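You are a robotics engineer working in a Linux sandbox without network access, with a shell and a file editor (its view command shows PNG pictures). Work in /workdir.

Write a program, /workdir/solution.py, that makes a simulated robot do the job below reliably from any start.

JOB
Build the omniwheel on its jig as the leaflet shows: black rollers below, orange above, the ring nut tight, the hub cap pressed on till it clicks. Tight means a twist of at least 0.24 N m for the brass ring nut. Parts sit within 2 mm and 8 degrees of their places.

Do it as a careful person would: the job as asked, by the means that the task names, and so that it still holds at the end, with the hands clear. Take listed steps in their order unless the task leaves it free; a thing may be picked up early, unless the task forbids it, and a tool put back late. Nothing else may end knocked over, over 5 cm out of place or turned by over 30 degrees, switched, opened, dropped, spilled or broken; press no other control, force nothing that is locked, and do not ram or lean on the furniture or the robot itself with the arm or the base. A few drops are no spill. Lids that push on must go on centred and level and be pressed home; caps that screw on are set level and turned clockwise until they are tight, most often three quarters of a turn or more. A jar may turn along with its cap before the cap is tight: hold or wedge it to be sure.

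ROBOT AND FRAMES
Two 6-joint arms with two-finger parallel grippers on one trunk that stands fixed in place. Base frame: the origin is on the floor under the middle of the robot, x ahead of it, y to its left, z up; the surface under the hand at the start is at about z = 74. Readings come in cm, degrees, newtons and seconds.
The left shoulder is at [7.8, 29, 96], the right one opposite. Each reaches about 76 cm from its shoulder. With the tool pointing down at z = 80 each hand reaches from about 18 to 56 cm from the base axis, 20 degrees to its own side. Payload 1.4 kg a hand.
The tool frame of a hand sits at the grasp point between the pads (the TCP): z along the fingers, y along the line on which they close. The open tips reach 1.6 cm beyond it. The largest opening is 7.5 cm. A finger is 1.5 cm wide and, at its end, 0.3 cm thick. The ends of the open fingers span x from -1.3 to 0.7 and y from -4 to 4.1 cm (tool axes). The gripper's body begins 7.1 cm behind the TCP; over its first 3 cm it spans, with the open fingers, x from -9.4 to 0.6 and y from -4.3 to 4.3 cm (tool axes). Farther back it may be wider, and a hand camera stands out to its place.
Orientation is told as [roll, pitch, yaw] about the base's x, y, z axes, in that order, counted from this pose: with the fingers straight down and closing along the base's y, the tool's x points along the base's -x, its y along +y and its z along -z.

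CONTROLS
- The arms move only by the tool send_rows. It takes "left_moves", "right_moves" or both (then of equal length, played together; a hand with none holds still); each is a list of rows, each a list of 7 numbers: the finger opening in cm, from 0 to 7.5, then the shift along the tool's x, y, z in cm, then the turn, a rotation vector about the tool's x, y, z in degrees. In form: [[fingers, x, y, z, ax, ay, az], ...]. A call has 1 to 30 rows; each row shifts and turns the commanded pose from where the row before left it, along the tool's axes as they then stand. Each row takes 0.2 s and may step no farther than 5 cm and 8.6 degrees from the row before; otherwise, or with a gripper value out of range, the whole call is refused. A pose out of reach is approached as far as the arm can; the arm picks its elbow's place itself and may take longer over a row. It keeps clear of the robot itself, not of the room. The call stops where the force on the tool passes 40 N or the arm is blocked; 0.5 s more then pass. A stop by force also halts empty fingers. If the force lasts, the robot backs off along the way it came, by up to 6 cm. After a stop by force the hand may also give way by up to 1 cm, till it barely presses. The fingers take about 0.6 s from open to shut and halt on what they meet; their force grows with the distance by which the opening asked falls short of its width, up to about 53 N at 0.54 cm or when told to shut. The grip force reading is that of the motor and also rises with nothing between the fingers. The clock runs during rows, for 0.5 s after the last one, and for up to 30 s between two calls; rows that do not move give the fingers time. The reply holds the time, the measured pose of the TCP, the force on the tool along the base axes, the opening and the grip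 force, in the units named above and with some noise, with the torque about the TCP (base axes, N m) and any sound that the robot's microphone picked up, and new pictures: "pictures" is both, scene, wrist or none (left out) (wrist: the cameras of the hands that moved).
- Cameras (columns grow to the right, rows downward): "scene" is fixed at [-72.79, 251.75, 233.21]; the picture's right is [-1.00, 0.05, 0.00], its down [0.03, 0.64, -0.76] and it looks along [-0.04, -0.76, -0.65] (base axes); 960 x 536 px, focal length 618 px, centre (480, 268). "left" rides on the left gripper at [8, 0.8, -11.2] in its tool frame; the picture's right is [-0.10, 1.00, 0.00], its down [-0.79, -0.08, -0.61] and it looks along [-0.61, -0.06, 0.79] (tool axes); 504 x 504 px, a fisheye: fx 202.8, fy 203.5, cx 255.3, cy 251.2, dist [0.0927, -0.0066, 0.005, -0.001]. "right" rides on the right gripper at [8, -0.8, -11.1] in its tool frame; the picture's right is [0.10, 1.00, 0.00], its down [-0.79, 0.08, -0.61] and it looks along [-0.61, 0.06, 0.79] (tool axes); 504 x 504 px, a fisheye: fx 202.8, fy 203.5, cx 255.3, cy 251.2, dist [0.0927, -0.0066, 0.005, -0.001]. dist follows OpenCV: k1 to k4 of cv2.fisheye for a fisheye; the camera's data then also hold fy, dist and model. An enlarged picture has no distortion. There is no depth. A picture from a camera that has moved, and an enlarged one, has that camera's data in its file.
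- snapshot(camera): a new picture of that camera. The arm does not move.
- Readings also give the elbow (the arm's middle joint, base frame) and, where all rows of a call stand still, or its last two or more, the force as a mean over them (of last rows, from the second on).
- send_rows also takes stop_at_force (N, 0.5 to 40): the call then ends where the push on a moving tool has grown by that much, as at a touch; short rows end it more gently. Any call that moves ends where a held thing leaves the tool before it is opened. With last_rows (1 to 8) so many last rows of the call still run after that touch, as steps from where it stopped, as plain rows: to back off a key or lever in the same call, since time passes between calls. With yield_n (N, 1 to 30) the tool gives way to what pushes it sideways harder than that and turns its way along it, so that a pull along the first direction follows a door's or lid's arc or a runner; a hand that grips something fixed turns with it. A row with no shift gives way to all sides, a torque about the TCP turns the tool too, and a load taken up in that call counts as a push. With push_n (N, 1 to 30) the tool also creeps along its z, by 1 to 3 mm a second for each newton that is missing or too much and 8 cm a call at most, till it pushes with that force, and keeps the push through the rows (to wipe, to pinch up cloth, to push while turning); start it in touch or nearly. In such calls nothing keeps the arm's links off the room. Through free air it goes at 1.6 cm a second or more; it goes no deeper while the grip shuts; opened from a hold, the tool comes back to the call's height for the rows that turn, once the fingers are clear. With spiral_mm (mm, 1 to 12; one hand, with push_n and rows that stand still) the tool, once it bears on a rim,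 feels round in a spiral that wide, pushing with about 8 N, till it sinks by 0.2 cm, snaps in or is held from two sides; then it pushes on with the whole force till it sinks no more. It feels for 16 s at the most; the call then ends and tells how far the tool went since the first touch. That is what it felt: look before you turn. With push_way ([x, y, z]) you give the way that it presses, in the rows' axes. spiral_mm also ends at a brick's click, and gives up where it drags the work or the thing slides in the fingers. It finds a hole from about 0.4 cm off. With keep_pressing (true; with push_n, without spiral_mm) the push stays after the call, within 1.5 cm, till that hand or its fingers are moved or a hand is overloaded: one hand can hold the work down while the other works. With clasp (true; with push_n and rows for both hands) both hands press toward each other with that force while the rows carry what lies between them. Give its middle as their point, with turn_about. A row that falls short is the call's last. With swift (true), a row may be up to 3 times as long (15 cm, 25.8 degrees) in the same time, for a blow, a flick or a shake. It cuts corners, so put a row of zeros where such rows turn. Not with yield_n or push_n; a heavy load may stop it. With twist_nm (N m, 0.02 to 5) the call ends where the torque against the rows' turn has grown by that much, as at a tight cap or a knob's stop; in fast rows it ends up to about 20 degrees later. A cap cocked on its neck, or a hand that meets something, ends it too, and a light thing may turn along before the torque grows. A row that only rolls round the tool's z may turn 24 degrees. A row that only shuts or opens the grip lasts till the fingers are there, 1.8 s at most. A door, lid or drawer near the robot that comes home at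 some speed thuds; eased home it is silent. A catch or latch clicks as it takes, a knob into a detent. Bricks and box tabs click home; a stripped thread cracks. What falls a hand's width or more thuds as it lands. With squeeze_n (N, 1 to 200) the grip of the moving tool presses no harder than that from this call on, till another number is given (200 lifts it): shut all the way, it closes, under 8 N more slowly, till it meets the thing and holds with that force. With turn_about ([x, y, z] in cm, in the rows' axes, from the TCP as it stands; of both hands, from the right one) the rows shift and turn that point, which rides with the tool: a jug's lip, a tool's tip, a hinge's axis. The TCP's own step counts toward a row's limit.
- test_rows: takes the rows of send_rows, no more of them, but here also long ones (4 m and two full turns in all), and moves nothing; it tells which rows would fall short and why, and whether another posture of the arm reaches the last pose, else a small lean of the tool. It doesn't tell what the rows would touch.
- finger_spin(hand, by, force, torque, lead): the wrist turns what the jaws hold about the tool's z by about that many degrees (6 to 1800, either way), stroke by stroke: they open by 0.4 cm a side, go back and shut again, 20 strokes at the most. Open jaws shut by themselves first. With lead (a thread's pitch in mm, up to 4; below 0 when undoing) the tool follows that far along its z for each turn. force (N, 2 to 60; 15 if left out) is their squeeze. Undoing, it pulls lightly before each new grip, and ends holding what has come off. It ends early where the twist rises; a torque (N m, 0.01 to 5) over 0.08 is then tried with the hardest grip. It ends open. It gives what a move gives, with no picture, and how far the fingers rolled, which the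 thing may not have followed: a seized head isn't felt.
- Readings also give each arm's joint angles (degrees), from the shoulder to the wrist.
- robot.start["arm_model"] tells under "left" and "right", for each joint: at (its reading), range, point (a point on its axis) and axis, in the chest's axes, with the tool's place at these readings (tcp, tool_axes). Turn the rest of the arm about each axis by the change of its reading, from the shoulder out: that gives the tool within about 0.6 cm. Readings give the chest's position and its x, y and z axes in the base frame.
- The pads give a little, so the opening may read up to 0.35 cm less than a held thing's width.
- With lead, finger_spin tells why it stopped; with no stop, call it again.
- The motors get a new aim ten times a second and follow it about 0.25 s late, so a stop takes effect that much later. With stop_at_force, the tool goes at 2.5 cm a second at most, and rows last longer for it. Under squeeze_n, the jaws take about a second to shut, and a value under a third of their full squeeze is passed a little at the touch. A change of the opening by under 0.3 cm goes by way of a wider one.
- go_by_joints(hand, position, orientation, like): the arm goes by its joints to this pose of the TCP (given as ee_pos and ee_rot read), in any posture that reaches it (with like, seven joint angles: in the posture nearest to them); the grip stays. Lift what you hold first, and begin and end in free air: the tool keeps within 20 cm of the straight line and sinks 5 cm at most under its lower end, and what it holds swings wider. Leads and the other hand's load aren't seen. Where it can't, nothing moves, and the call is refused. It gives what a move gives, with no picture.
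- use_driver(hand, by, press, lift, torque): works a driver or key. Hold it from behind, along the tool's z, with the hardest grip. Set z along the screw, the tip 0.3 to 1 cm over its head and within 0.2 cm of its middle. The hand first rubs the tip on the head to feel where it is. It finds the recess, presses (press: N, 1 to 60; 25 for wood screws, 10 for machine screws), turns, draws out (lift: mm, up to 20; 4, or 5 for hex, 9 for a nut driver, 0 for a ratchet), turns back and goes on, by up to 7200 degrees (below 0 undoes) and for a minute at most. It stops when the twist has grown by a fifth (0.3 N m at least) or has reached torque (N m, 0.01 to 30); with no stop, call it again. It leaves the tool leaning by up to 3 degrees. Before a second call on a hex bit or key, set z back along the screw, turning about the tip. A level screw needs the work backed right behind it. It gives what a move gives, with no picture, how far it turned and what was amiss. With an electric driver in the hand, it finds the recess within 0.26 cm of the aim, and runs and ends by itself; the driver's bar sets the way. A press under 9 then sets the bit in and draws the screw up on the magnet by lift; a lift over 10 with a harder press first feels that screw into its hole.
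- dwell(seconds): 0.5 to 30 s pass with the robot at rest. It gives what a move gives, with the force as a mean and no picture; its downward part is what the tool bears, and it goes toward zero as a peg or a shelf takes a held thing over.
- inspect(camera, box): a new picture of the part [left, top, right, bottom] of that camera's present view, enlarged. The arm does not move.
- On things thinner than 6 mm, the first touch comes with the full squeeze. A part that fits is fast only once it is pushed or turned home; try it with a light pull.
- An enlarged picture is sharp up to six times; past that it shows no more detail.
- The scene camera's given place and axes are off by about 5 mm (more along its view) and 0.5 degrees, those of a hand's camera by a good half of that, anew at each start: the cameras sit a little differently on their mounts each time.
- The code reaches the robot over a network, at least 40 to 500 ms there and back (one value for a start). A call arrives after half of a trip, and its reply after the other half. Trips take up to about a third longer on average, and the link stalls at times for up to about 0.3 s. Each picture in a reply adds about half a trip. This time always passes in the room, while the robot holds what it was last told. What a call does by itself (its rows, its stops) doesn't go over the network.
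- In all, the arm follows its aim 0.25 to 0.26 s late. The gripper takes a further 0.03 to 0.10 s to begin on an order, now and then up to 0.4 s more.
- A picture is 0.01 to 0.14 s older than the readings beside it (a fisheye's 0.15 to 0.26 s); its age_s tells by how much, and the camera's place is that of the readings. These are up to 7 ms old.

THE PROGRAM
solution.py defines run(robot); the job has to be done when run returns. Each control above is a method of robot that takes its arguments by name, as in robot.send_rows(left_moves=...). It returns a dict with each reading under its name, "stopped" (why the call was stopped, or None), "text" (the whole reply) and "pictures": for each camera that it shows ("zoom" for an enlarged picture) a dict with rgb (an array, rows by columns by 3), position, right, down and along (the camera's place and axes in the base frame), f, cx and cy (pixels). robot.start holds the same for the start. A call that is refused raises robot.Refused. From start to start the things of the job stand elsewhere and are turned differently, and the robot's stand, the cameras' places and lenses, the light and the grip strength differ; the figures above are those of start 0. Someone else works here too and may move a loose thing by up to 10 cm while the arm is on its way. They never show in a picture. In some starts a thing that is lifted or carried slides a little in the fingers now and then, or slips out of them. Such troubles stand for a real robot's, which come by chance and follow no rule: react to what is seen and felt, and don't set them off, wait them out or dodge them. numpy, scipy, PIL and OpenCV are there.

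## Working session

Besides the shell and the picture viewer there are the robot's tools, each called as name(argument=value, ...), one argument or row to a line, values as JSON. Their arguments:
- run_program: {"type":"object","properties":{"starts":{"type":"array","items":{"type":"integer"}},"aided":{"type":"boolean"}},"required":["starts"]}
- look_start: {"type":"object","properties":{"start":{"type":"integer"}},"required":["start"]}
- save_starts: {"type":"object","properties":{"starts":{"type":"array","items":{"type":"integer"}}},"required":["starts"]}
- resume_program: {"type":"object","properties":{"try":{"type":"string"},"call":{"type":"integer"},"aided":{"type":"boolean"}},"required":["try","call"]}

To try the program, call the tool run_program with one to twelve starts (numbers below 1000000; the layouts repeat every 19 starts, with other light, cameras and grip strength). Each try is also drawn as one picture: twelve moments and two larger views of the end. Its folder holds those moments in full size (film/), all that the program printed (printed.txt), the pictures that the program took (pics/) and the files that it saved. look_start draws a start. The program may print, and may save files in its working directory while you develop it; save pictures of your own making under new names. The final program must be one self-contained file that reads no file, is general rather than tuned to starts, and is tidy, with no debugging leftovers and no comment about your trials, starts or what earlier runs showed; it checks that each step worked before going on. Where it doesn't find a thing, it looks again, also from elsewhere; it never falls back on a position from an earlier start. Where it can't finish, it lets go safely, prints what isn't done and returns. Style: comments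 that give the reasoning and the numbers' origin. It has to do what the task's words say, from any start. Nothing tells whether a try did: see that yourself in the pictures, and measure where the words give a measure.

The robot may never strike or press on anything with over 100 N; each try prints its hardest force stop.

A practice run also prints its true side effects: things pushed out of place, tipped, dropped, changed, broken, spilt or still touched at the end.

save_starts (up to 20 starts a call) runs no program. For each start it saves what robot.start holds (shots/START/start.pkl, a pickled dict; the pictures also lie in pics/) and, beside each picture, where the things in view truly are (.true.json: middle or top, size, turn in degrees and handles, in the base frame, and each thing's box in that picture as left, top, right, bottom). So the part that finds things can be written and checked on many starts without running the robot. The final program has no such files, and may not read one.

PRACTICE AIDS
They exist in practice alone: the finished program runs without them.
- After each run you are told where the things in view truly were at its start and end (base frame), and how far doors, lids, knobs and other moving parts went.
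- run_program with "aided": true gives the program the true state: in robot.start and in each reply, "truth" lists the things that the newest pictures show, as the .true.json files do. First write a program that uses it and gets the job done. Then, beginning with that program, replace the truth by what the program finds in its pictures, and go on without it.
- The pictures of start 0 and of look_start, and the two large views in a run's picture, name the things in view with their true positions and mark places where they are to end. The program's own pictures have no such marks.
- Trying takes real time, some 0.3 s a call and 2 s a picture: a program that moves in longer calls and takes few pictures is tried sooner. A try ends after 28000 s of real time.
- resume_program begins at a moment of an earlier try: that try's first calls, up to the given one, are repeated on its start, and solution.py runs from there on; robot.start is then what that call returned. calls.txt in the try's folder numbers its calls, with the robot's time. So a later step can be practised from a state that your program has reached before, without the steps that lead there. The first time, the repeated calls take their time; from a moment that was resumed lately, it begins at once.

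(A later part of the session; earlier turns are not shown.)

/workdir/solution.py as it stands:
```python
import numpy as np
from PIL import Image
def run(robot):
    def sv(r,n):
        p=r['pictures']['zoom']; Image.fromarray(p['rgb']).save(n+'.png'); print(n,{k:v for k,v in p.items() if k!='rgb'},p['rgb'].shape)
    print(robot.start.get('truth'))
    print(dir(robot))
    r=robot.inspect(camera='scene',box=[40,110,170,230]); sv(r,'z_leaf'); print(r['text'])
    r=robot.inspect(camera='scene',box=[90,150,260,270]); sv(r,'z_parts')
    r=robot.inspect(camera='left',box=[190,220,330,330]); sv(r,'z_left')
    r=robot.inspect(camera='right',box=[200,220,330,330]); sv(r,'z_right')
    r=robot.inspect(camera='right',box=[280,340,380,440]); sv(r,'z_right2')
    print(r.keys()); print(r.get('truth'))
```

```bash
cd /workdir; ls -R runs | head -60; cat runs/002_start0/printed.txt | cut -c1-1500 | head -20; cat runs/002_start0/calls.txt
```

```text
runs:
002_start0

runs/002_start0:
calls.txt
film
film.png
pics
printed.txt
solution.py
z_leaf.png
z_left.png
z_parts.png
z_right.png
z_right2.png

runs/002_start0/film:
00_0s.png
01_0s.png
02_0s.png
03_0s.png
04_0s.png
05_0s.png
06_2s.png
07_2s.png
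08_2s.png
09_2s.png
10_2s.png
11_2s.png

runs/002_start0/pics:
000_left.json
000_left.png
000_right.json
000_right.png
000_scene.json
000_scene.png
001_zoom.json
001_zoom.png
002_zoom.json
002_zoom.png
003_zoom.json
003_zoom.png
004_zoom.json
004_zoom.png
005_zoom.json
005_zoom.png
[{'name': 'wheel hub', 'centre': [60.4, 8.2, 78.2], 'size': [3.4, 3.9, 8.4], 'yaw': -154.0, 'tilt': 0, 'foot_top_z': [74.0, 82.4]}, {'name': 'grey lower disc', 'centre': [74.6, 32.0, 74.6], 'size': [9.3, 9.6, 1.3], 'yaw': -1.0, 'tilt': 0, 'foot_top_z': [74.0, 75.3]}, {'name': 'white middle disc', 'centre': [60.3, 24.7, 75.1], 'size': [9.6, 9.6, 2.2], 'yaw': 103.0, 'tilt': 0, 'foot_top_z': [74.0, 76.2]}, {'name': 'blue top disc', 'centre': [60.0, -1.3, 75.3], 'size': [9.6, 9.3, 2.5], 'yaw': -87.0, 'tilt': 0, 'foot_top_z': [74.0, 76.5]}, {'name': 'black barrel roller', 'centre': [35.8, 6.2, 75.0], 'size': [3.2, 2.0, 2.0], 'yaw': 169.0, 'tilt': 0, 'foot_top_z': [74.0, 76.0]}, {'name': 'black barrel roller', 'centre': [59.1, 36.0, 75.0], 'size': [3.2, 2.0, 2.0], 'yaw': -117.0, 'tilt': 0, 'foot_top_z': [74.0, 76.0]}, {'name': 'black barrel roller', 'centre': [52.9, 11.5, 75.8], 'size': [3.2, 2.0, 2.0], 'yaw': -1.0, 'tilt': 0, 'foot_top_z': [74.8, 76.8]}, {'name': 'black barrel roller', 'centre': [58.8, 15.4, 75.0], 'size': [3.2, 2.0, 2.0], 'yaw': 119.0, 'tilt': 0, 'foot_top_z': [74.0, 76.0]}, {'name': 'black barrel roller', 'centre': [57.5, 41.9, 75.0], 'size': [3.2, 2.0, 2.0], 'yaw': -35.0, 'tilt': 0, 'foot_top_z': [74.0, 76.0]}, {'name': 'orange barrel roller', 'centre': [70.1, -1.9, 75.0], 'size': [3.2, 2.0, 2.0], 'yaw': -172.0, 'tilt': 0, 'foot_top_z': [74.0, 76.0]}, {'name': 'orange barrel roller', 'centre': [51.3, -28.9, 75.0], 'size': [3.2, 2.0, 2.0], 'yaw': 74.0, 'tilt': 0
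['Refused', '__class__', '__delattr__', '__dict__', '__dir__', '__doc__', '__eq__', '__firstlineno__', '__format__', '__ge__', '__getattr__', '__getattribute__', '__getstate__', '__gt__', '__hash__', '__init__', '__init_subclass__', '__le__', '__lt__', '__module__', '__ne__', '__new__', '__reduce__', '__reduce_ex__', '__repr__', '__setattr__', '__sizeof__', '__static_attributes__', '__str__', '__subclasshook__', '__weakref__', '_answer', '_n', 'start']
z_leaf {'position': array([-72.79, 251.75, 233.21]), 'right': array([-0.9989,  0.0467,  0.    ]), 'down': array([ 0.0302,  0.6447, -0.7639]), 'along': array([-0.0357, -0.763 , -0.6454]), 'f': 2760.4, 'cx': 2144.0, 'cy': 705.7, 'age_s': 0.029} (536, 960, 3)
4.47 times; it has an f, cx and cy of its own
z_parts {'position': array([-72.79, 251.75, 233.21]), 'right': array([-0.9989,  0.0467,  0.    ]), 'down': array([ 0.0302,  0.6447, -0.7639]), 'along': array([-0.0357, -0.763 , -0.6454]), 'f': 2760.4, 'cx': 1842.3, 'cy': 527.1, 'age_s': 0.034} (536, 960, 3)
z_left {'position': array([ 22.16,  15.21, 107.62]), 'right': array([ 0.0979,  0.9952, -0.0045]), 'down': array([ 0.7896, -0.075 ,  0.609 ]), 'along': array([ 0.6058, -0.0632, -0.7932]), 'f': 681.4, 'cx': 234.0, 'cy': 164.5, 'age_s': 0.226} (504, 504, 3)
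z_right {'position': array([ 22.74, -13.84, 107.42]), 'right': array([-0.0995,  0.995 ,  0.0098]), 'down': array([0.7831, 0.0722, 0.6177]), 'along': array([ 0.614 ,  0.0691, -0.7863]), 'f': 736.6, 'cx': 212.1, 'cy': 157.3, 'age_s': 0.158} (504, 504, 3)
z_right2 {'position': array([ 22.74, -13.84, 107.42]), 'right': array([-0.0995,  0.995 ,  0.0098]), 'down': array([0.7831, 0.0722, 0.6177]), 'along': array([ 0.614 ,  0.0691, -0.7863]), 'f': 565.2, 'cx': -37.3, 'cy': -259.8, 'age_s': 0.159} (504, 504, 3)
dict_keys(['stopped', 'text', '2.79 times; it has an f, cx and cy of its own', 'truth', 'pictures'])
[{'name': 'wheel hub', 'centre': [60.4, 8.2, 78.2], 'size': [3.4, 3.9, 8.4], 'yaw': -154.0, 'tilt': 0, 'foot_top_z': [74.0, 82.4]}, {'name': 'grey lower disc', 'centre': [74.6, 32.0, 74.6], 'size': [9.3, 9.6, 1.3], 'yaw': -1.0, 'tilt': 0, 'foot_top_z': [74.0, 75.3]}, {'name': 'white middle disc', 'centre': [60.3, 24.7, 75.1], 'size': [9.6, 9.6, 2.2], 'yaw': 103.0, 'tilt': 0, 'foot_top_z': [74.0, 76.2]}, {'name': 'blue top disc', 'centre': [60.0, -1.3, 75.3], 'size': [9.6, 9.3, 2.5], 'yaw': -87.0, 'tilt': 0, 'foot_top_z': [74.0, 76.5]}, {'name': 'black barrel roller', 'centre': [35.8, 6.2, 75.0], 'size': [3.2, 2.0, 2.0], 'yaw': 169.0, 'tilt': 0, 'foot_top_z': [74.0, 76.0]}, {'name': 'black barrel roller', 'centre': [59.1, 36.0, 75.0], 'size': [3.2, 2.0, 2.0], 'yaw': -117.0, 'tilt': 0, 'foot_top_z': [74.0, 76.0]}, {'name': 'black barrel roller', 'centre': [52.9, 11.5, 75.8], 'size': [3.2, 2.0, 2.0], 'yaw': -1.0, 'tilt': 0, 'foot_top_z': [74.8, 76.8]}, {'name': 'black barrel roller', 'centre': [58.8, 15.4, 75.0], 'size': [3.2, 2.0, 2.0], 'yaw': 119.0, 'tilt': 0, 'foot_top_z': [74.0, 76.0]}, {'name': 'black barrel roller', 'centre': [57.5, 41.9, 75.0], 'size': [3.2, 2.0, 2.0],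 'yaw': -35.0, 'tilt': 0, 'foot_top_z': [74.0, 76.0]}, {'name': 'orange barrel roller', 'centre': [70.1, -1.9, 75.0], 'size': [3.2, 2.0, 2.0], 'yaw': -172.0, 'tilt': 0, 'foot_top_z': [74.0, 76.0]}, {'name': 'orange barrel roller', 'centre': [51.3, -28.9, 75.0], 'size': [3.2, 2.0, 2.0], 'yaw': 74.0, 'tilt': 0
1 0.1 s inspect
2 0.7 s inspect
3 1.2 s inspect
4 1.6 s inspect
5 2.0 s inspect
```

View /workdir/runs/002_start0/film.png

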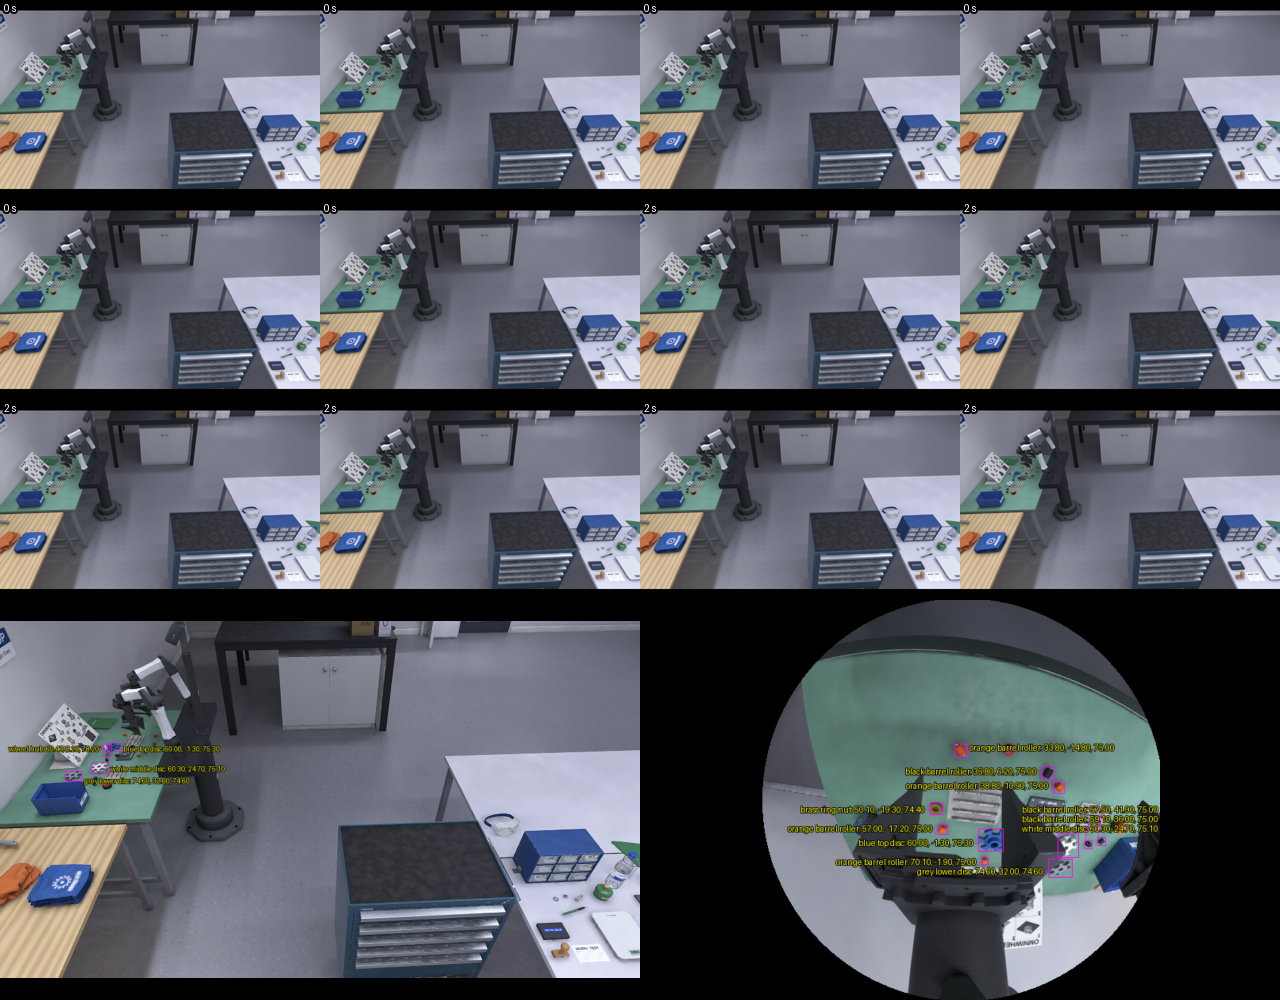

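View /workdir/runs/002_start0/z_leaf.png

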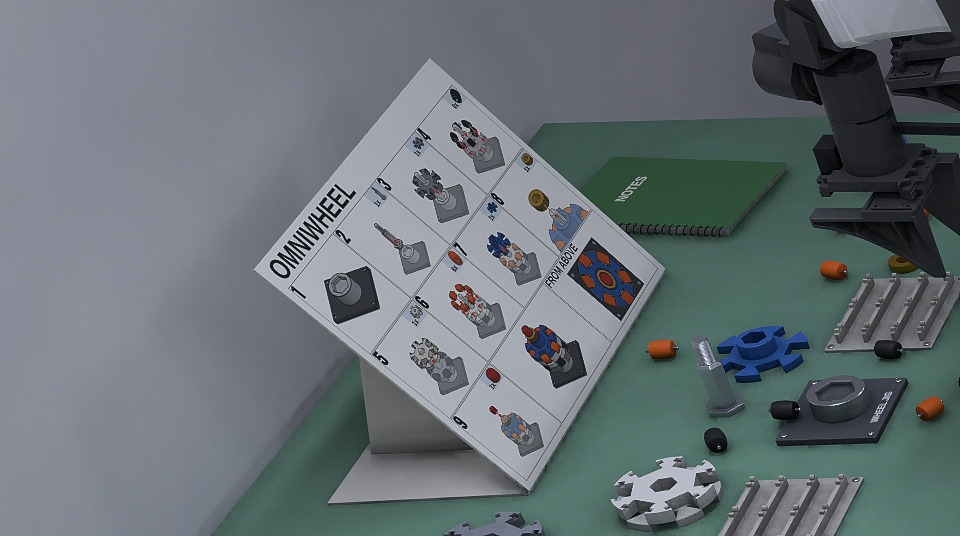

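View /workdir/runs/002_start0/z_parts.png

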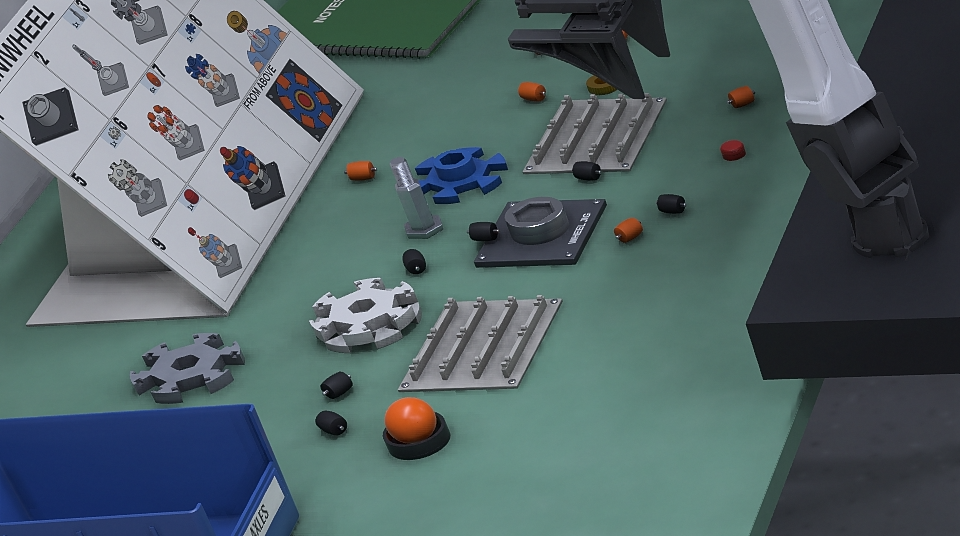

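View /workdir/runs/002_start0/z_left.png

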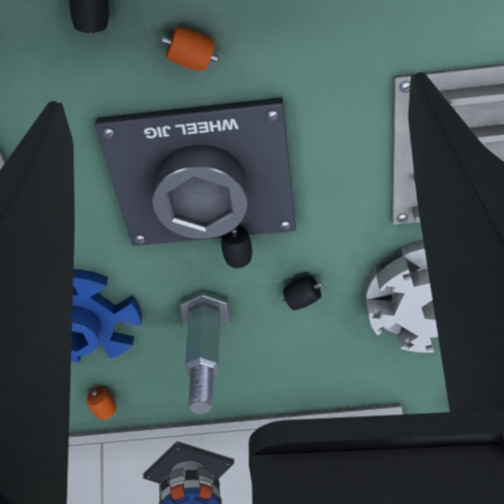

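View /workdir/runs/002_start0/z_right.png

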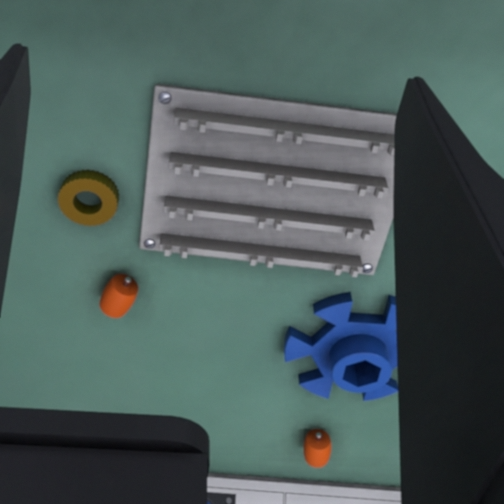

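```bash
cd /workdir; cat > base.py <<'EOF'
import numpy as np, cv2, pickle, time
from scipy.spatial.transform import Rotation as Rot
from PIL import Image
R0=np.diag([-1.,1.,-1.])
def rpy2R(r): return Rot.from_euler('xyz',r,degrees=True).as_matrix()@R0
def R2rpy(R): return Rot.from_matrix(R@R0).as_euler('xyz',degrees=True)
class Arm:
    def __init__(s,robot,name):
        s.r=robot; s.n=name; s.read(robot.start); s.cp=s.p.copy(); s.cR=s.R.copy(); s.g=7.5
    def read(s,r):
        s.last=r
        s.p=np.array(r[s.n+'_ee_pos']); s.R=rpy2R(r[s.n+'_ee_rot']); s.F=np.array(r[s.n+'_wrist_force']); s.gap=r[s.n+'_finger_gap']; s.q=np.array(r[s.n+'_joint angles'])
    def rows(s,p,R,step=3.0,ang=8.0,g=None):
        p=np.array(p,float); g=s.g if g is None else g
        rv=Rot.from_matrix(s.cR.T@R).as_rotvec(degrees=True)
        n=int(max(1,np.ceil(np.linalg.norm(p-s.cp)/step),np.ceil(np.linalg.norm(rv)/ang)))
        d=(p-s.cp)/n; out=[]; Rk=s.cR.copy(); dR=Rot.from_rotvec(rv/n,degrees=True).as_matrix()
        for k in range(n):
            out.append([float(g)]+[float(v) for v in Rk.T@d]+[float(v) for v in rv/n]); Rk=Rk@dR
        s.cp=p; s.cR=R.copy(); s.g=g
        return out
    def send(s,rows,**kw):
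        for i in range(0,len(rows),30):
            r=s.r.send_rows(**{s.n+'_moves':rows[i:i+30]},**kw); s.read(r)
        return r
    def go(s,p,R=None,step=3.0,ang=8.0,g=None,**kw):
        R=s.cR if R is None else R
        r=s.send(s.rows(p,R,step,ang,g),**kw)
        print(s.n,'cmd',s.cp.round(2),R2rpy(s.cR).round(1),'err',(s.p-s.cp).round(2),Rot.from_matrix(s.R@s.cR.T).as_rotvec(degrees=True).round(1),'F',s.F,'q',s.q,'t',r['clock'],r['stopped'])
        return r
def sv(r,n,c='zoom'):
    Image.fromarray(r['pictures'][c]['rgb']).save(n+'.png')
EOF
cat base.py > solution.py; cat >> solution.py <<'EOF'
def run(robot):
    L=Arm(robot,'left'); 
    r=L.go([52,12,108],rpy2R([0,-65,0]),pictures='wrist'); print(r['text']); sv(r,'a','left')
    for i,(x,y) in enumerate([(150,50),(250,50),(150,130),(250,130)]):
        sv(robot.inspect(camera='left',box=[x,y,x+120,y+120]),'b%d'%i)
EOF
```

```text
(no output)
```

run_program(
  starts=[0],
)

```text
start 0: the program ran to its end; ended at 4 s after 5 calls; force stops 0; side effects: none; picture: runs/003_start0/film.png
truly, at the start (base frame, cm): wheel hub middle [60.4, 8.2, 78.2], turned -154.0 degrees; grey lower disc middle [74.6, 32.0, 74.6], turned -1.0 degrees; white middle disc middle [60.3, 24.7, 75.1], turned 103.0 degrees; blue top disc middle [60.0, -1.3, 75.3], turned -87.0 degrees; black barrel roller middle [35.8, 6.2, 75.0], turned 169.0 degrees; black barrel roller middle [59.1, 36.0, 75.0], turned -117.0 degrees; black barrel roller middle [52.9, 11.5, 75.8], turned -1.0 degrees; black barrel roller middle [58.8, 15.4, 75.0], turned 119.0 degrees; black barrel roller middle [57.5, 41.9, 75.0], turned -35.0 degrees; orange barrel roller middle [70.1, -1.9, 75.0], turned -172.0 degrees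; orange barrel roller middle [51.3, -28.9, 75.0], turned 74.0 degrees; orange barrel roller middle [57.0, -17.2, 75.0], turned -19.0 degrees; orange barrel roller middle [33.8, -14.8, 75.0], turned -138.0 degrees; orange barrel roller middle [59.0, -27.6, 75.0], turned 57.0 degrees; orange barrel roller middle [38.8, 10.9, 75.0], turned -120.0 degrees; brass ring nut middle [50.1, -19.3, 74.4], turned -64.0 degrees
truly, at the end (base frame, cm): wheel hub middle [60.4, 8.2, 78.2], turned -154.0 degrees; grey lower disc middle [74.6, 32.0, 74.6], turned -1.0 degrees; white middle disc middle [60.3, 24.7, 75.1], turned 103.0 degrees; blue top disc middle [60.0, -1.3, 75.3], turned -87.0 degrees; black barrel roller middle [35.8, 6.2, 75.0], turned 169.0 degrees; black barrel roller middle [59.1, 36.0, 75.0], turned -117.0 degrees; black barrel roller middle [58.8, 15.4, 75.0], turned 119.0 degrees; black barrel roller middle [57.5, 41.9, 75.0], turned -35.0 degrees; orange barrel roller middle [70.1, -1.9, 75.0], turned -172.0 degrees; orange barrel roller middle [57.0, -17.2, 75.0], turned -19.0 degrees; orange barrel roller middle [33.8, -14.8, 75.0], turned -138.0 degrees; orange barrel roller middle [59.0, -27.6, 75.0], turned 57.0 degrees; orange barrel roller middle [38.8, 10.9, 75.0], turned -120.0 degrees; brass ring nut middle [50.1, -19.3, 74.4], turned -64.0 degrees; red hub cap middle [32.3, -4.6, 74.6], turned 111.0 degrees; tape measure middle [57.0, -40.0, 77.3], turned -60.0 degrees
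left cmd [ 52.  12. 108.] [  0. -65.   0.] err [-0.17  0.01  0.31] [-0.7 -0.1 -0.5] F [-0.4 -0.6  2.9] q [ 28.6   7.3   0.   95.2  15.2 115.   13.3] t 2.4 None
clock: 2.4
left_ee_pos: [51.83, 12.01, 108.31]
left_ee_rot: [-1.6, -65.1, 1.0]
left_wrist_force: [-0.4, -0.6, 2.9]
left_ft_torque: [-0.02, 0.08, -0.01]
left_finger_gap: 7.49
left_gripper_force: 0.1
left_joint angles: [28.6, 7.3, 0.0, 95.2, 15.2, 115.0, 13.3]
left_elbow: [10.56, 27.4, 122.14]
right_ee_pos: [30.88, -12.91, 96.43]
right_ee_rot: [0.6, -0.3, 0.1]
right_wrist_force: [-0.9, -0.9, 1.0]
right_ft_torque: [0.02, 0.02, -0.02]
right_finger_gap: 7.5
right_gripper_force: 0.0
right_joint angles: [30.2, 14.2, 0.0, 92.2, 73.1, 89.7, 30.0]
right_elbow: [13.09, -26.04, 121.53]
left joints allow a turn about the tool's z of: [130.0, -100.0]
chest position: [-0.0, 0.01, 96.01]
chest axes: [[1.0, 0.0, 0.0], [0.0, 1.0, 0.0], [0.0, 0.0, 1.0]]
```

```bash
cd /workdir; cat > mont.py <<'EOF'
import sys
from PIL import Image, ImageDraw
def mont(files,out,cols=3,rot=False,scale=1.0,label=True):
    ims=[Image.open(f).convert('RGB') if isinstance(f,str) else Image.fromarray(f) for f in files]
    if rot: ims=[i.rotate(180) for i in ims]
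    if scale!=1: ims=[i.resize((int(i.width*scale),int(i.height*scale)),Image.LANCZOS) for i in ims]
    w=max(i.width for i in ims); h=max(i.height for i in ims)
    rows=(len(ims)+cols-1)//cols
    M=Image.new('RGB',(w*min(cols,len(ims)),h*rows))
    for k,i in enumerate(ims):
        M.paste(i,((k%cols)*w,(k//cols)*h))
        if label: ImageDraw.Draw(M).text(((k%cols)*w+3,(k//cols)*h+3),files[k].split('/')[-1] if isinstance(files[k],str) else str(k),fill=(255,255,0))
    M.save(out)
if __name__=='__main__':
    a=sys.argv[1:]; out=a[0]; cols=int(a[1]); rot='r' in a[2]; sc=float(a[2].replace('r','') or 1)
    mont(a[3:],out,cols,rot,sc)
EOF
python3 mont.py my/m.png 3 r1 runs/003_start0/{a,b0,b1,b2,b3}.png
```

```text
(no output)
```

View /workdir/my/m.png

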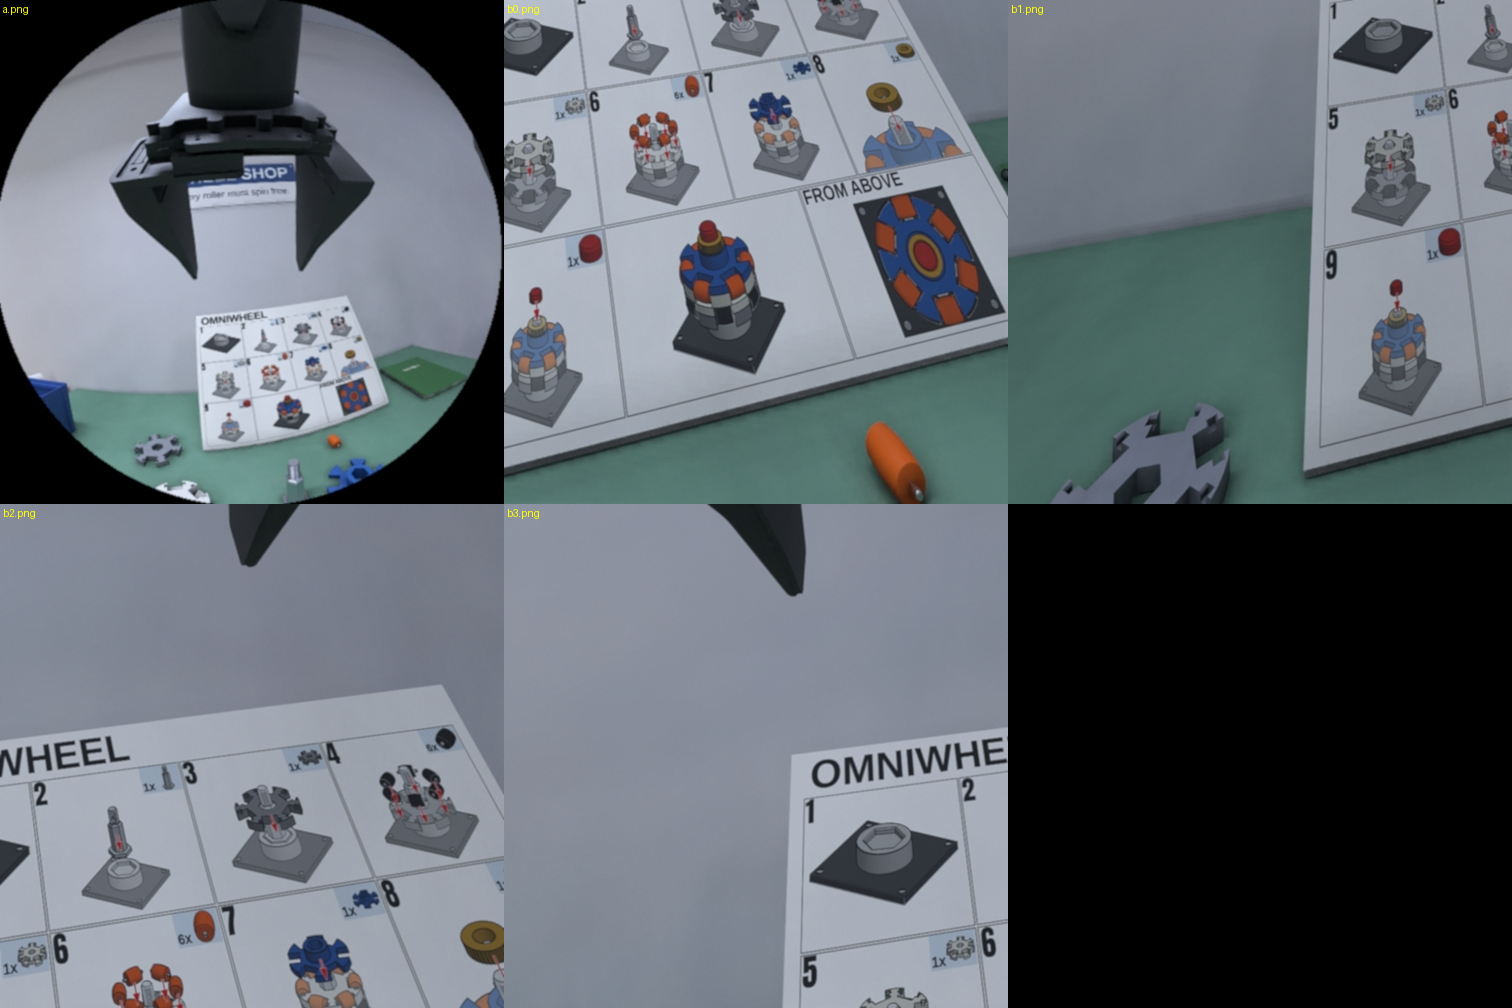

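```bash
cd /workdir; python3 - <<'EOF'
import pickle,numpy as np
from mont import mont
S=[];Lf=[]
for s in range(19):
    d=pickle.load(open(f'shots/{s}/start.pkl','rb')); p=d['pictures']
    print(s,p['scene']['position'],p['scene']['along'],p['scene']['f'],p['scene']['rgb'].shape,p['left']['f'],p['left']['cx'],p['left'].get('dist'),d['left_ee_pos'],d['right_ee_pos'],d['chest position'])
    S.append(p['scene']['rgb']);Lf.append(p['left']['rgb'])
mont(S,'my/m.png',4,scale=0.45); mont(Lf,'my/m2.png',5,scale=0.7)
EOF
```

```text
0 [-72.79 251.75 233.21] [-0.0357 -0.763  -0.6454] 618.0 (536, 960, 3) 202.8 255.3 [ 0.0927 -0.0066  0.005  -0.001 ] [30.12, 14.36, 96.45] [30.87, -12.92, 96.43] [-0.0, 0.01, 96.01]
1 [-96.07 235.53 225.76] [ 0.0417 -0.7707 -0.6359] 630.2 (536, 960, 3) 202.8 255.3 [ 0.0927 -0.0066  0.005  -0.001 ] [30.38, 38.73, 96.26] [28.92, -26.78, 96.49] [-0.01, -0.0, 95.99]
2 [  31.2  -161.54  166.77] [ 0.0895  0.8903 -0.4464] 736.3 (536, 960, 3) 202.8 255.3 [ 0.0927 -0.0066  0.005  -0.001 ] [30.39, 14.05, 96.5] [30.07, -14.63, 96.44] [-0.01, 0.0, 96.01]
3 [-70.43 223.76 209.95] [-0.0927 -0.7441 -0.6616] 493.9 (536, 960, 3) 202.8 255.3 [ 0.0927 -0.0066  0.005  -0.001 ] [28.28, 17.82, 100.0] [31.63, -10.46, 96.42] [-0.01, 0.01, 95.99]
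4 [-74.73 207.3  219.77] [-0.053  -0.7068 -0.7055] 494.4 (536, 960, 3) 202.8 255.3 [ 0.0927 -0.0066  0.005  -0.001 ] [31.47, 11.56, 96.43] [33.04, -21.7, 96.44] [-0.01, -0.0, 95.98]
5 [-109.82  255.04  217.53] [ 0.0831 -0.7761 -0.6251] 659.3 (536, 960, 3) 202.8 255.3 [ 0.0927 -0.0066  0.005  -0.001 ] [26.27, 46.08, 101.95] [30.72, -12.45, 96.43] [0.01, 0.0, 96.0]
6 [ -21.02 -156.49  137.9 ] [ 0.3999  0.857  -0.3251] 736.3 (536, 960, 3) 202.8 255.3 [ 0.0927 -0.0066  0.005  -0.001 ] [30.97, 36.93, 96.39] [26.98, -33.55, 96.49] [-0.01, 0.01, 96.0]
7 [-99.41 217.55 205.9 ] [ 0.0153 -0.7403 -0.6721] 518.5 (536, 960, 3) 202.8 255.3 [ 0.0927 -0.0066  0.005  -0.001 ] [33.02, 21.56, 96.37] [28.13, -43.16, 96.03] [0.01, 0.0, 95.98]
8 [-89.73 241.53 158.38] [-0.0623 -0.9002 -0.431 ] 447.4 (536, 960, 3) 202.8 255.3 [ 0.0927 -0.0066  0.005  -0.001 ] [36.24, 24.18, 96.42] [27.52, -44.23, 99.38] [-0.01, 0.0, 95.99]
9 [  25.81 -126.03  139.68] [ 0.1378  0.9129 -0.3841] 736.3 (536, 960, 3) 202.8 255.3 [ 0.0927 -0.0066  0.005  -0.001 ] [37.24, 19.85, 96.39] [25.44, -9.64, 101.09] [-0.01, -0.01, 95.99]
10 [-137.8   244.37  221.88] [ 0.1932 -0.7276 -0.6582] 610.4 (536, 960, 3) 202.8 255.3 [ 0.0927 -0.0066  0.005  -0.001 ] [30.97, 12.09, 96.49] [30.3, -13.88, 96.43] [0.01, 0.02, 96.0]
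11 [ -10.41 -118.98  206.93] [ 0.3051  0.6772 -0.6695] 736.3 (536, 960, 3) 202.8 255.3 [ 0.0927 -0.0066  0.005  -0.001 ] [31.82, 23.21, 99.46] [28.42, -43.17, 96.36] [-0.01, -0.0, 95.99]
12 [-117.93  274.05  160.37] [ 0.1052 -0.9222 -0.3722] 646.5 (536, 960, 3) 202.8 255.3 [ 0.0927 -0.0066  0.005  -0.001 ] [31.22, 12.23, 96.44] [30.07, -13.83, 96.48] [-0.0, -0.01, 96.0]
13 [ -20.2  -138.    135.28] [ 0.3893  0.87   -0.3025] 736.3 (536, 960, 3) 202.8 255.3 [ 0.0927 -0.0066  0.005  -0.001 ] [35.79, 25.63, 96.37] [31.72, -10.32, 96.42] [-0.01, -0.01, 96.0]
14 [-102.45  224.75  200.55] [ 0.0155 -0.7541 -0.6566] 511.9 (536, 960, 3) 202.8 255.3 [ 0.0927 -0.0066  0.005  -0.001 ] [31.08, 12.14, 96.48] [29.67, -15.29, 101.83] [-0.0, 0.01, 96.0]
15 [-95.44 275.37 170.77] [ 0.0109 -0.9115 -0.4111] 600.6 (536, 960, 3) 202.8 255.3 [ 0.0927 -0.0066  0.005  -0.001 ] [29.92, 25.65, 96.48] [29.82, -40.21, 96.21] [0.02, -0.01, 96.01]
16 [-87.13 202.92 223.66] [-0.0058 -0.6769 -0.736 ] 511.7 (536, 960, 3) 202.8 255.3 [ 0.0927 -0.0066  0.005  -0.001 ] [31.4, 10.73, 96.39] [34.48, -19.23, 96.42] [-0.01, -0.01, 95.99]
17 [ 14.81 -98.93 213.02] [ 0.1637  0.5797 -0.7982] 736.3 (536, 960, 3) 202.8 255.3 [ 0.0927 -0.0066  0.005  -0.001 ] [28.91, 16.67, 102.32] [30.89, -12.84, 100.32] [-0.01, -0.01, 96.0]
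18 [-74.53 226.05 192.52] [-0.0905 -0.8062 -0.5847] 479.5 (536, 960, 3) 202.8 255.3 [ 0.0927 -0.0066  0.005  -0.001 ] [31.46, 10.91, 96.47] [32.63, -22.21, 98.91] [0.01, -0.01, 96.0]
```

View /workdir/my/m.png

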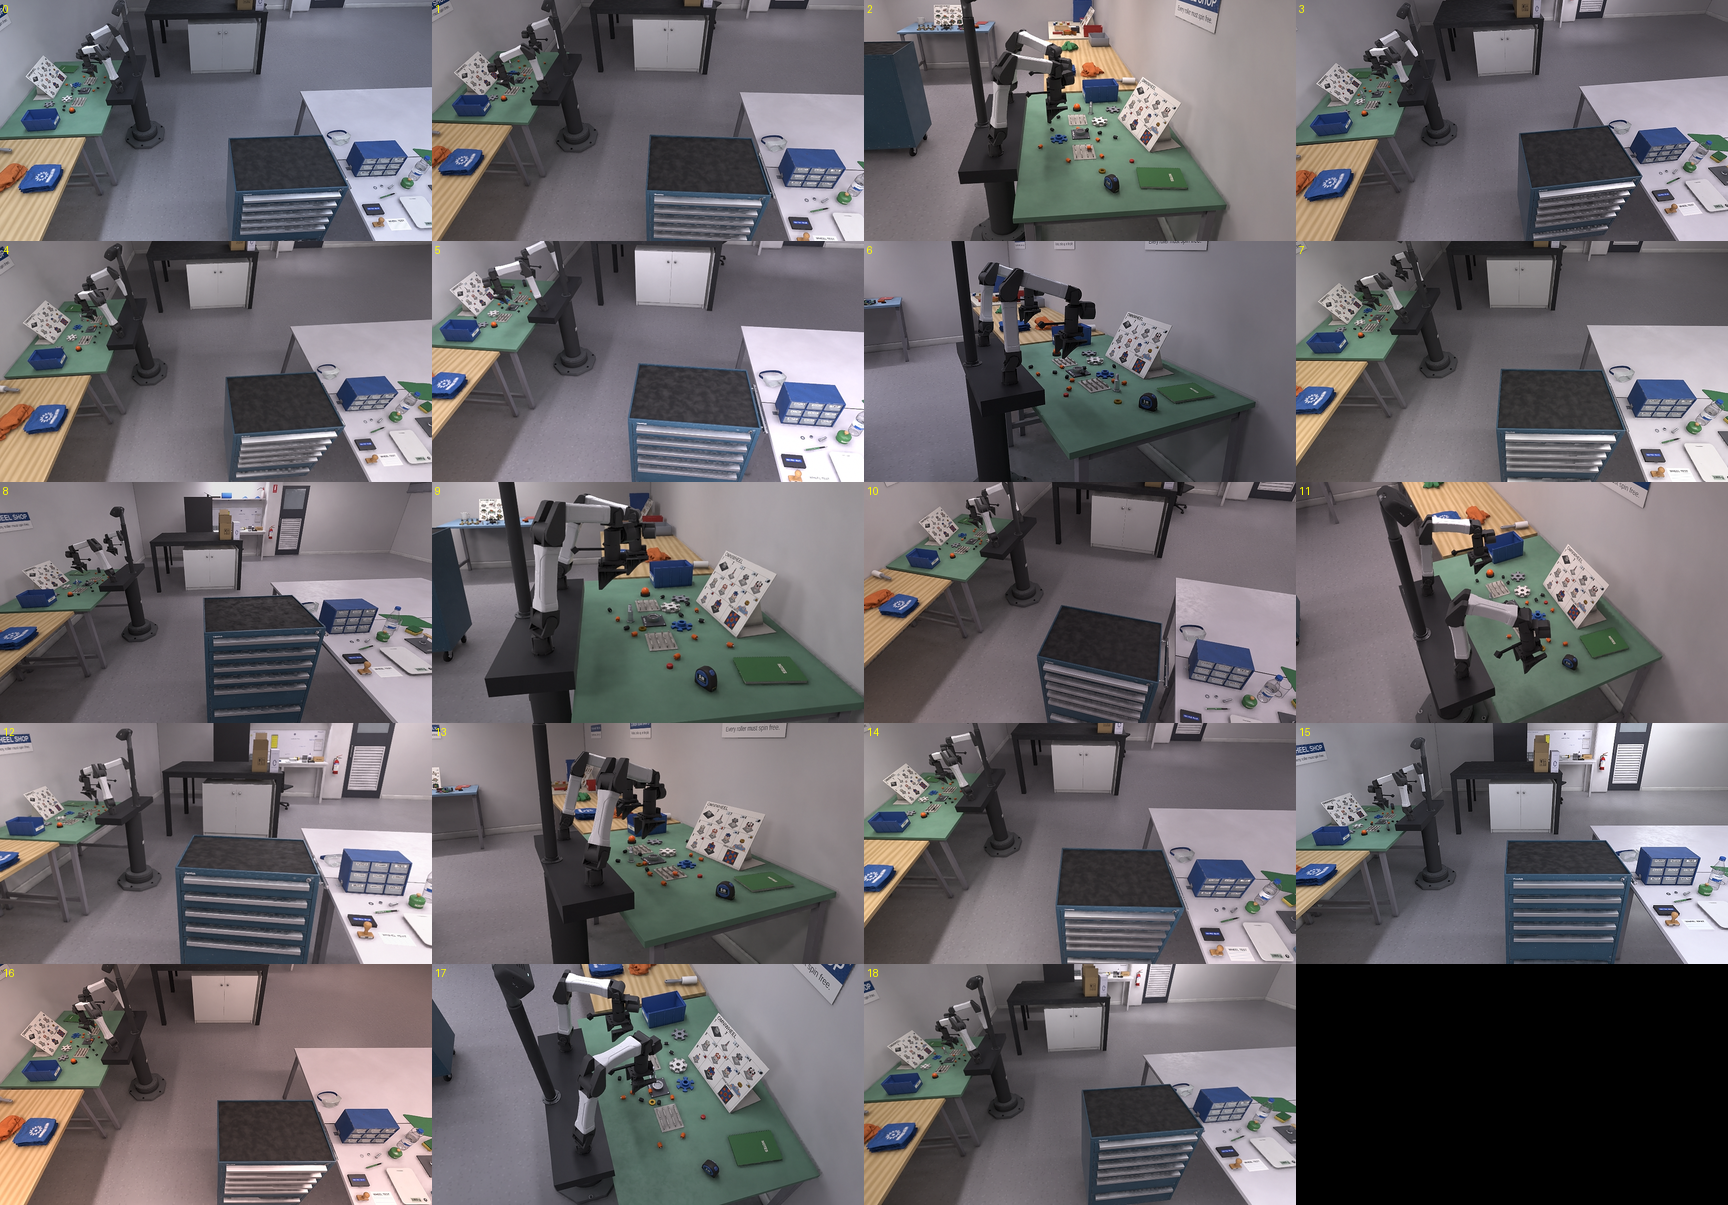

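View /workdir/my/m2.png

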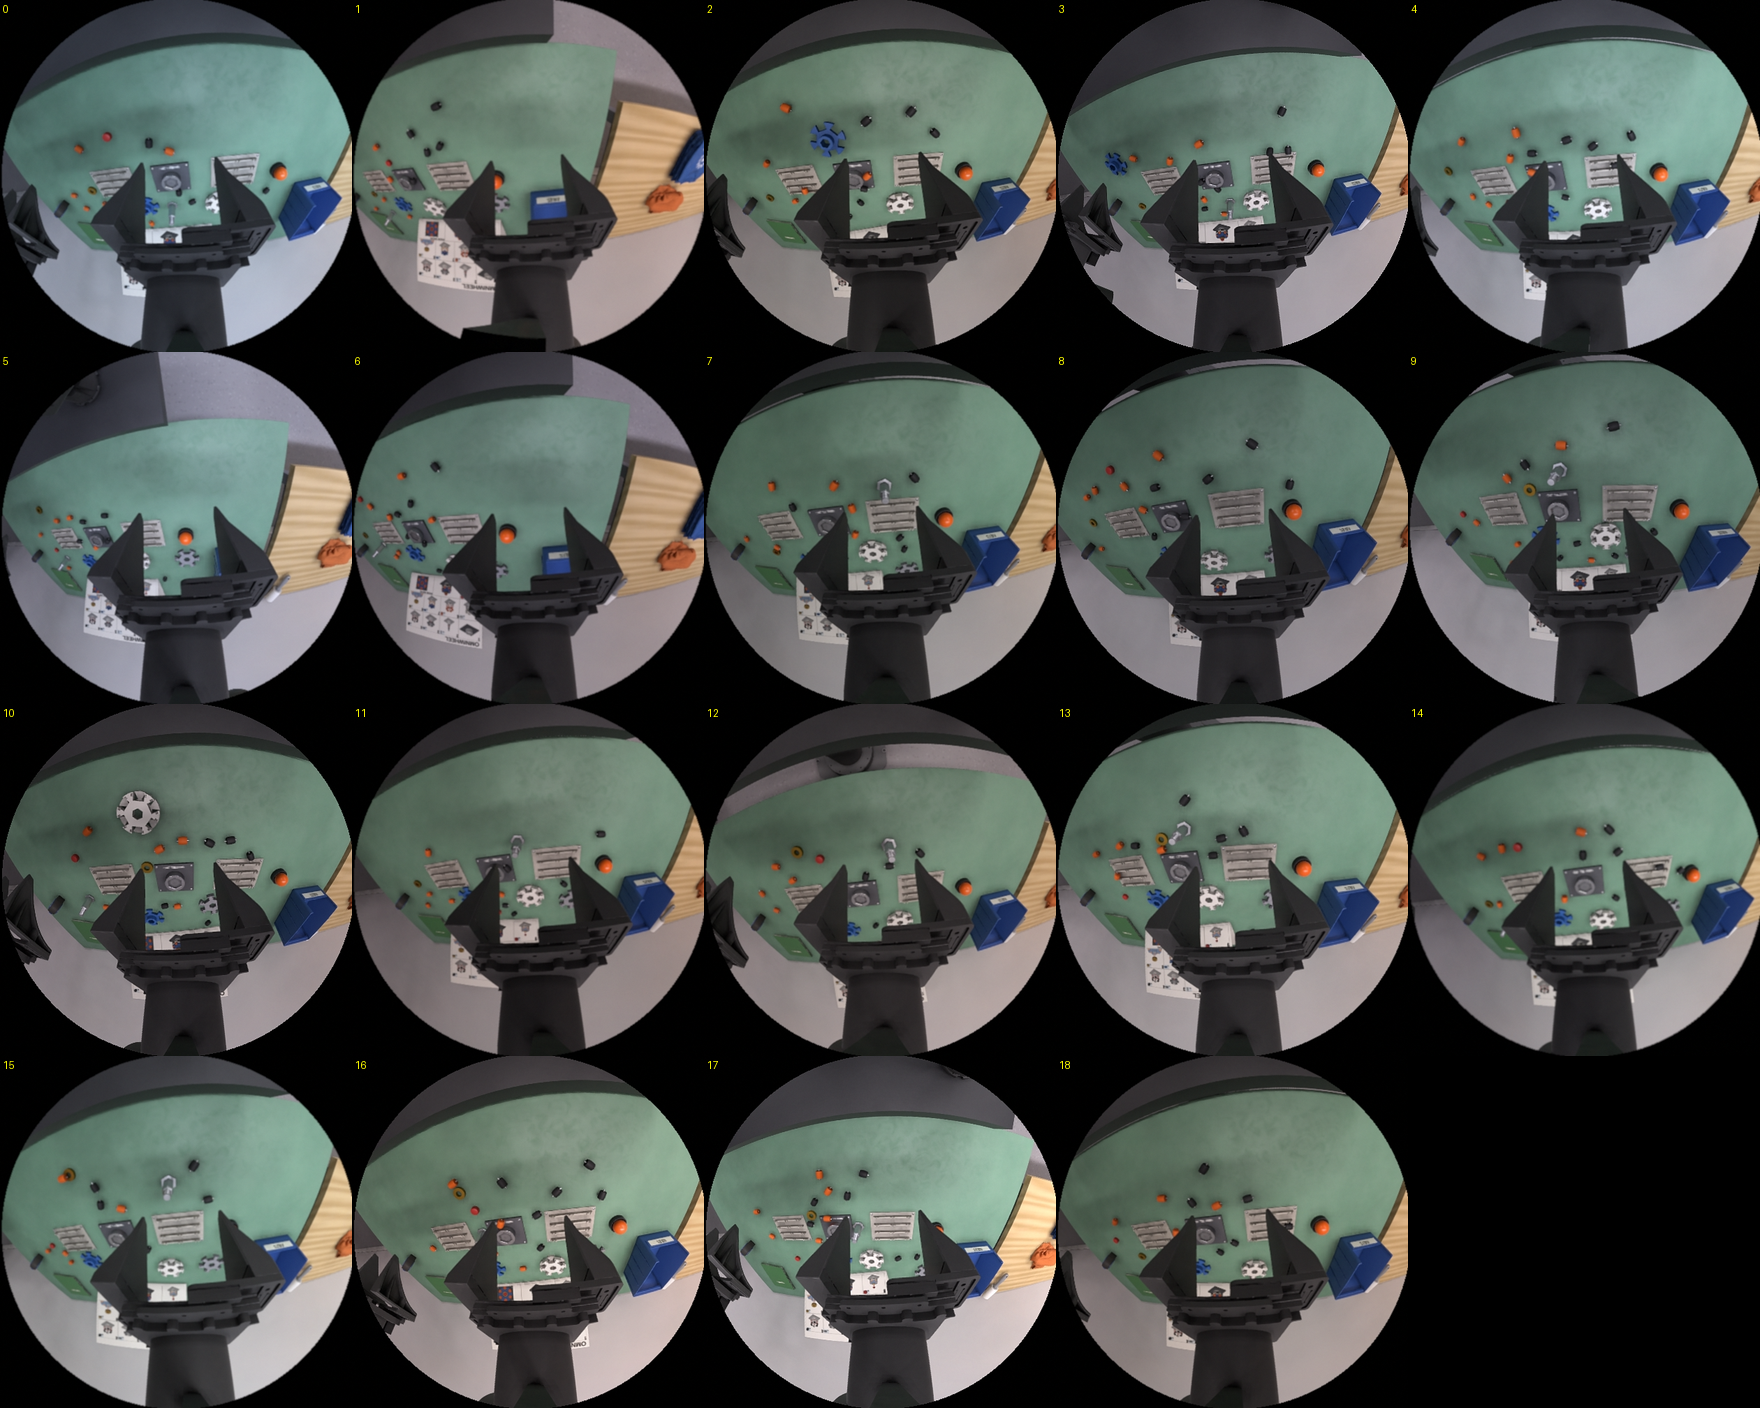

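```bash
cd /workdir; python3 - <<'EOF'
import pickle,numpy as np
from base import *
np.set_printoptions(precision=3,suppress=True,linewidth=200)
def poe(m,q):
    R=np.eye(3);t=np.zeros(3);P=[];A=[]
    for i in range(7):
        a=np.array(m['axis'][i]);p=np.array(m['point'][i])
        P.append(R@p+t);A.append(R@a)
        if not a.any(): continue
        Ri=Rot.from_rotvec(a/np.linalg.norm(a)*(q[i]-m['at'][i]),degrees=True).as_matrix()
        t=t+R@(p-Ri@p);R=R@Ri
    return R@np.array(m['tcp'])+t,R@np.array(m['tool_axes']).T,np.array(P),np.array(A)
for s in [0,1,5,8]:
    d=pickle.load(open(f'shots/{s}/start.pkl','rb'))
    for h in ['left','right']:
        m=d['arm_model'][h]
        p,R,P,A=poe(m,[0,0,0,90,0,90,0])
        print(s,h,p,R.ravel()); print(P[[0,1,3,4,5,6]].ravel()); 
        if s==0: print(A[[0,1,3,4,5,6]].ravel())
for s in range(19):
    d=pickle.load(open(f'shots/{s}/start.pkl','rb'))
    for h in ['left','right']:
        c=d['pictures'][h];R=rpy2R(d[h+'_ee_rot']);p=np.array(d[h+'_ee_pos'])
        if s<6: print(s,h,R.T@(c['position']-p),R.T@c['right'],R.T@c['along'])
EOF
```

```text
0 left [56.531 30.008 27.995] [-0. -0.  1. -0.  1.  0. -1. -0. -0.]
[ 6.    30.    -4.09   8.005 29.999 -0.     7.998 30.    26.403 32.502 30.    32.403 39.904 29.999 36.346 43.432 30.006 32.398]
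[ 0.  0. -1. -0.  1.  0. -0.  1. -0. -0.  1.  0. -0. -0.  1. -1. -0.  0.]
0 right [ 56.525 -30.005  27.998] [ 0. -0.  1.  0.  1.  0. -1.  0.  0.]
[  6.    -30.     -4.09    8.003 -29.996  -0.      7.997 -29.998  26.401  32.499 -29.999  32.402  39.899 -30.001  36.351  43.43  -30.005  32.404]
[ 0.  0.  1.  0.  1.  0.  0.  1. -0.  0.  1. -0.  0. -0. -1.  1.  0.  0.]
1 left [56.532 29.993 27.989] [-0.  0.  1. -0.  1. -0. -1. -0. -0.]
[ 6.    30.    -4.09   8.003 29.997  0.     8.002 29.999 26.403 32.506 30.    32.399 39.904 30.002 36.348 43.437 29.998 32.394]
1 right [ 56.532 -29.995  28.011] [-0. -0.  1. -0.  1.  0. -1. -0. -0.]
[  6.    -30.     -4.09    8.003 -29.999   0.      7.998 -30.001  26.403  32.499 -29.995  32.405  39.907 -29.996  36.354  43.429 -30.     32.41 ]
5 left [56.53  30.003 27.996] [-0. -0.  1.  0.  1.  0. -1.  0. -0.]
[ 6.    30.    -4.09   7.997 30.001  0.     7.997 30.003 26.402 32.499 30.002 32.404 39.909 29.999 36.351 43.431 29.996 32.404]
5 right [ 56.529 -30.003  27.998] [ 0.  0.  1.  0.  1. -0. -1.  0.  0.]
[  6.    -30.     -4.09    8.001 -29.993   0.      8.002 -29.998  26.395  32.501 -29.996  32.397  39.899 -30.007  36.348  43.423 -30.008  32.398]
8 left [56.534 29.994 28.01 ] [-0.  0.  1. -0.  1. -0. -1. -0. -0.]
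[ 6.    30.    -4.09   7.997 30.     0.     7.997 29.997 26.396 32.497 29.999 32.402 39.901 30.    36.358 43.427 29.997 32.409]
8 right [ 56.522 -29.997  27.996] [-0. -0.  1. -0.  1.  0. -1. -0. -0.]
[  6.    -30.     -4.09    8.    -30.001  -0.      8.005 -29.999  26.397  32.498 -29.997  32.397  39.892 -30.     36.352  43.428 -29.995  32.399]
0 left [  7.999   0.801 -11.145] [-0.099  0.995  0.001] [-0.608 -0.061  0.791]
0 right [  8.084  -0.8   -11.041] [0.097 0.995 0.   ] [-0.61   0.059  0.79 ]
1 left [  7.987   0.784 -11.145] [-0.098  0.995  0.001] [-0.609 -0.061  0.791]
1 right [  7.97   -0.711 -11.063] [ 0.097  0.995 -0.001] [-0.608  0.06   0.792]
2 left [  7.973   0.805 -11.149] [-0.097  0.995  0.   ] [-0.609 -0.059  0.791]
2 right [  8.077  -0.77  -11.049] [ 0.099  0.995 -0.   ] [-0.61   0.061  0.79 ]
3 left [  8.008   0.775 -11.139] [-0.099  0.995 -0.001] [-0.61 -0.06  0.79]
3 right [  7.942  -0.794 -11.067] [0.096 0.995 0.   ] [-0.609  0.059  0.791]
4 left [  7.971   0.749 -11.147] [-0.098  0.995  0.001] [-0.608 -0.061  0.791]
4 right [  8.011  -0.693 -11.059] [0.097 0.995 0.001] [-0.609  0.059  0.791]
5 left [  8.022   0.8   -11.165] [-0.096  0.995  0.001] [-0.609 -0.059  0.791]
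5 right [  8.027  -0.859 -11.045] [ 0.098  0.995 -0.   ] [-0.61  0.06  0.79]
```

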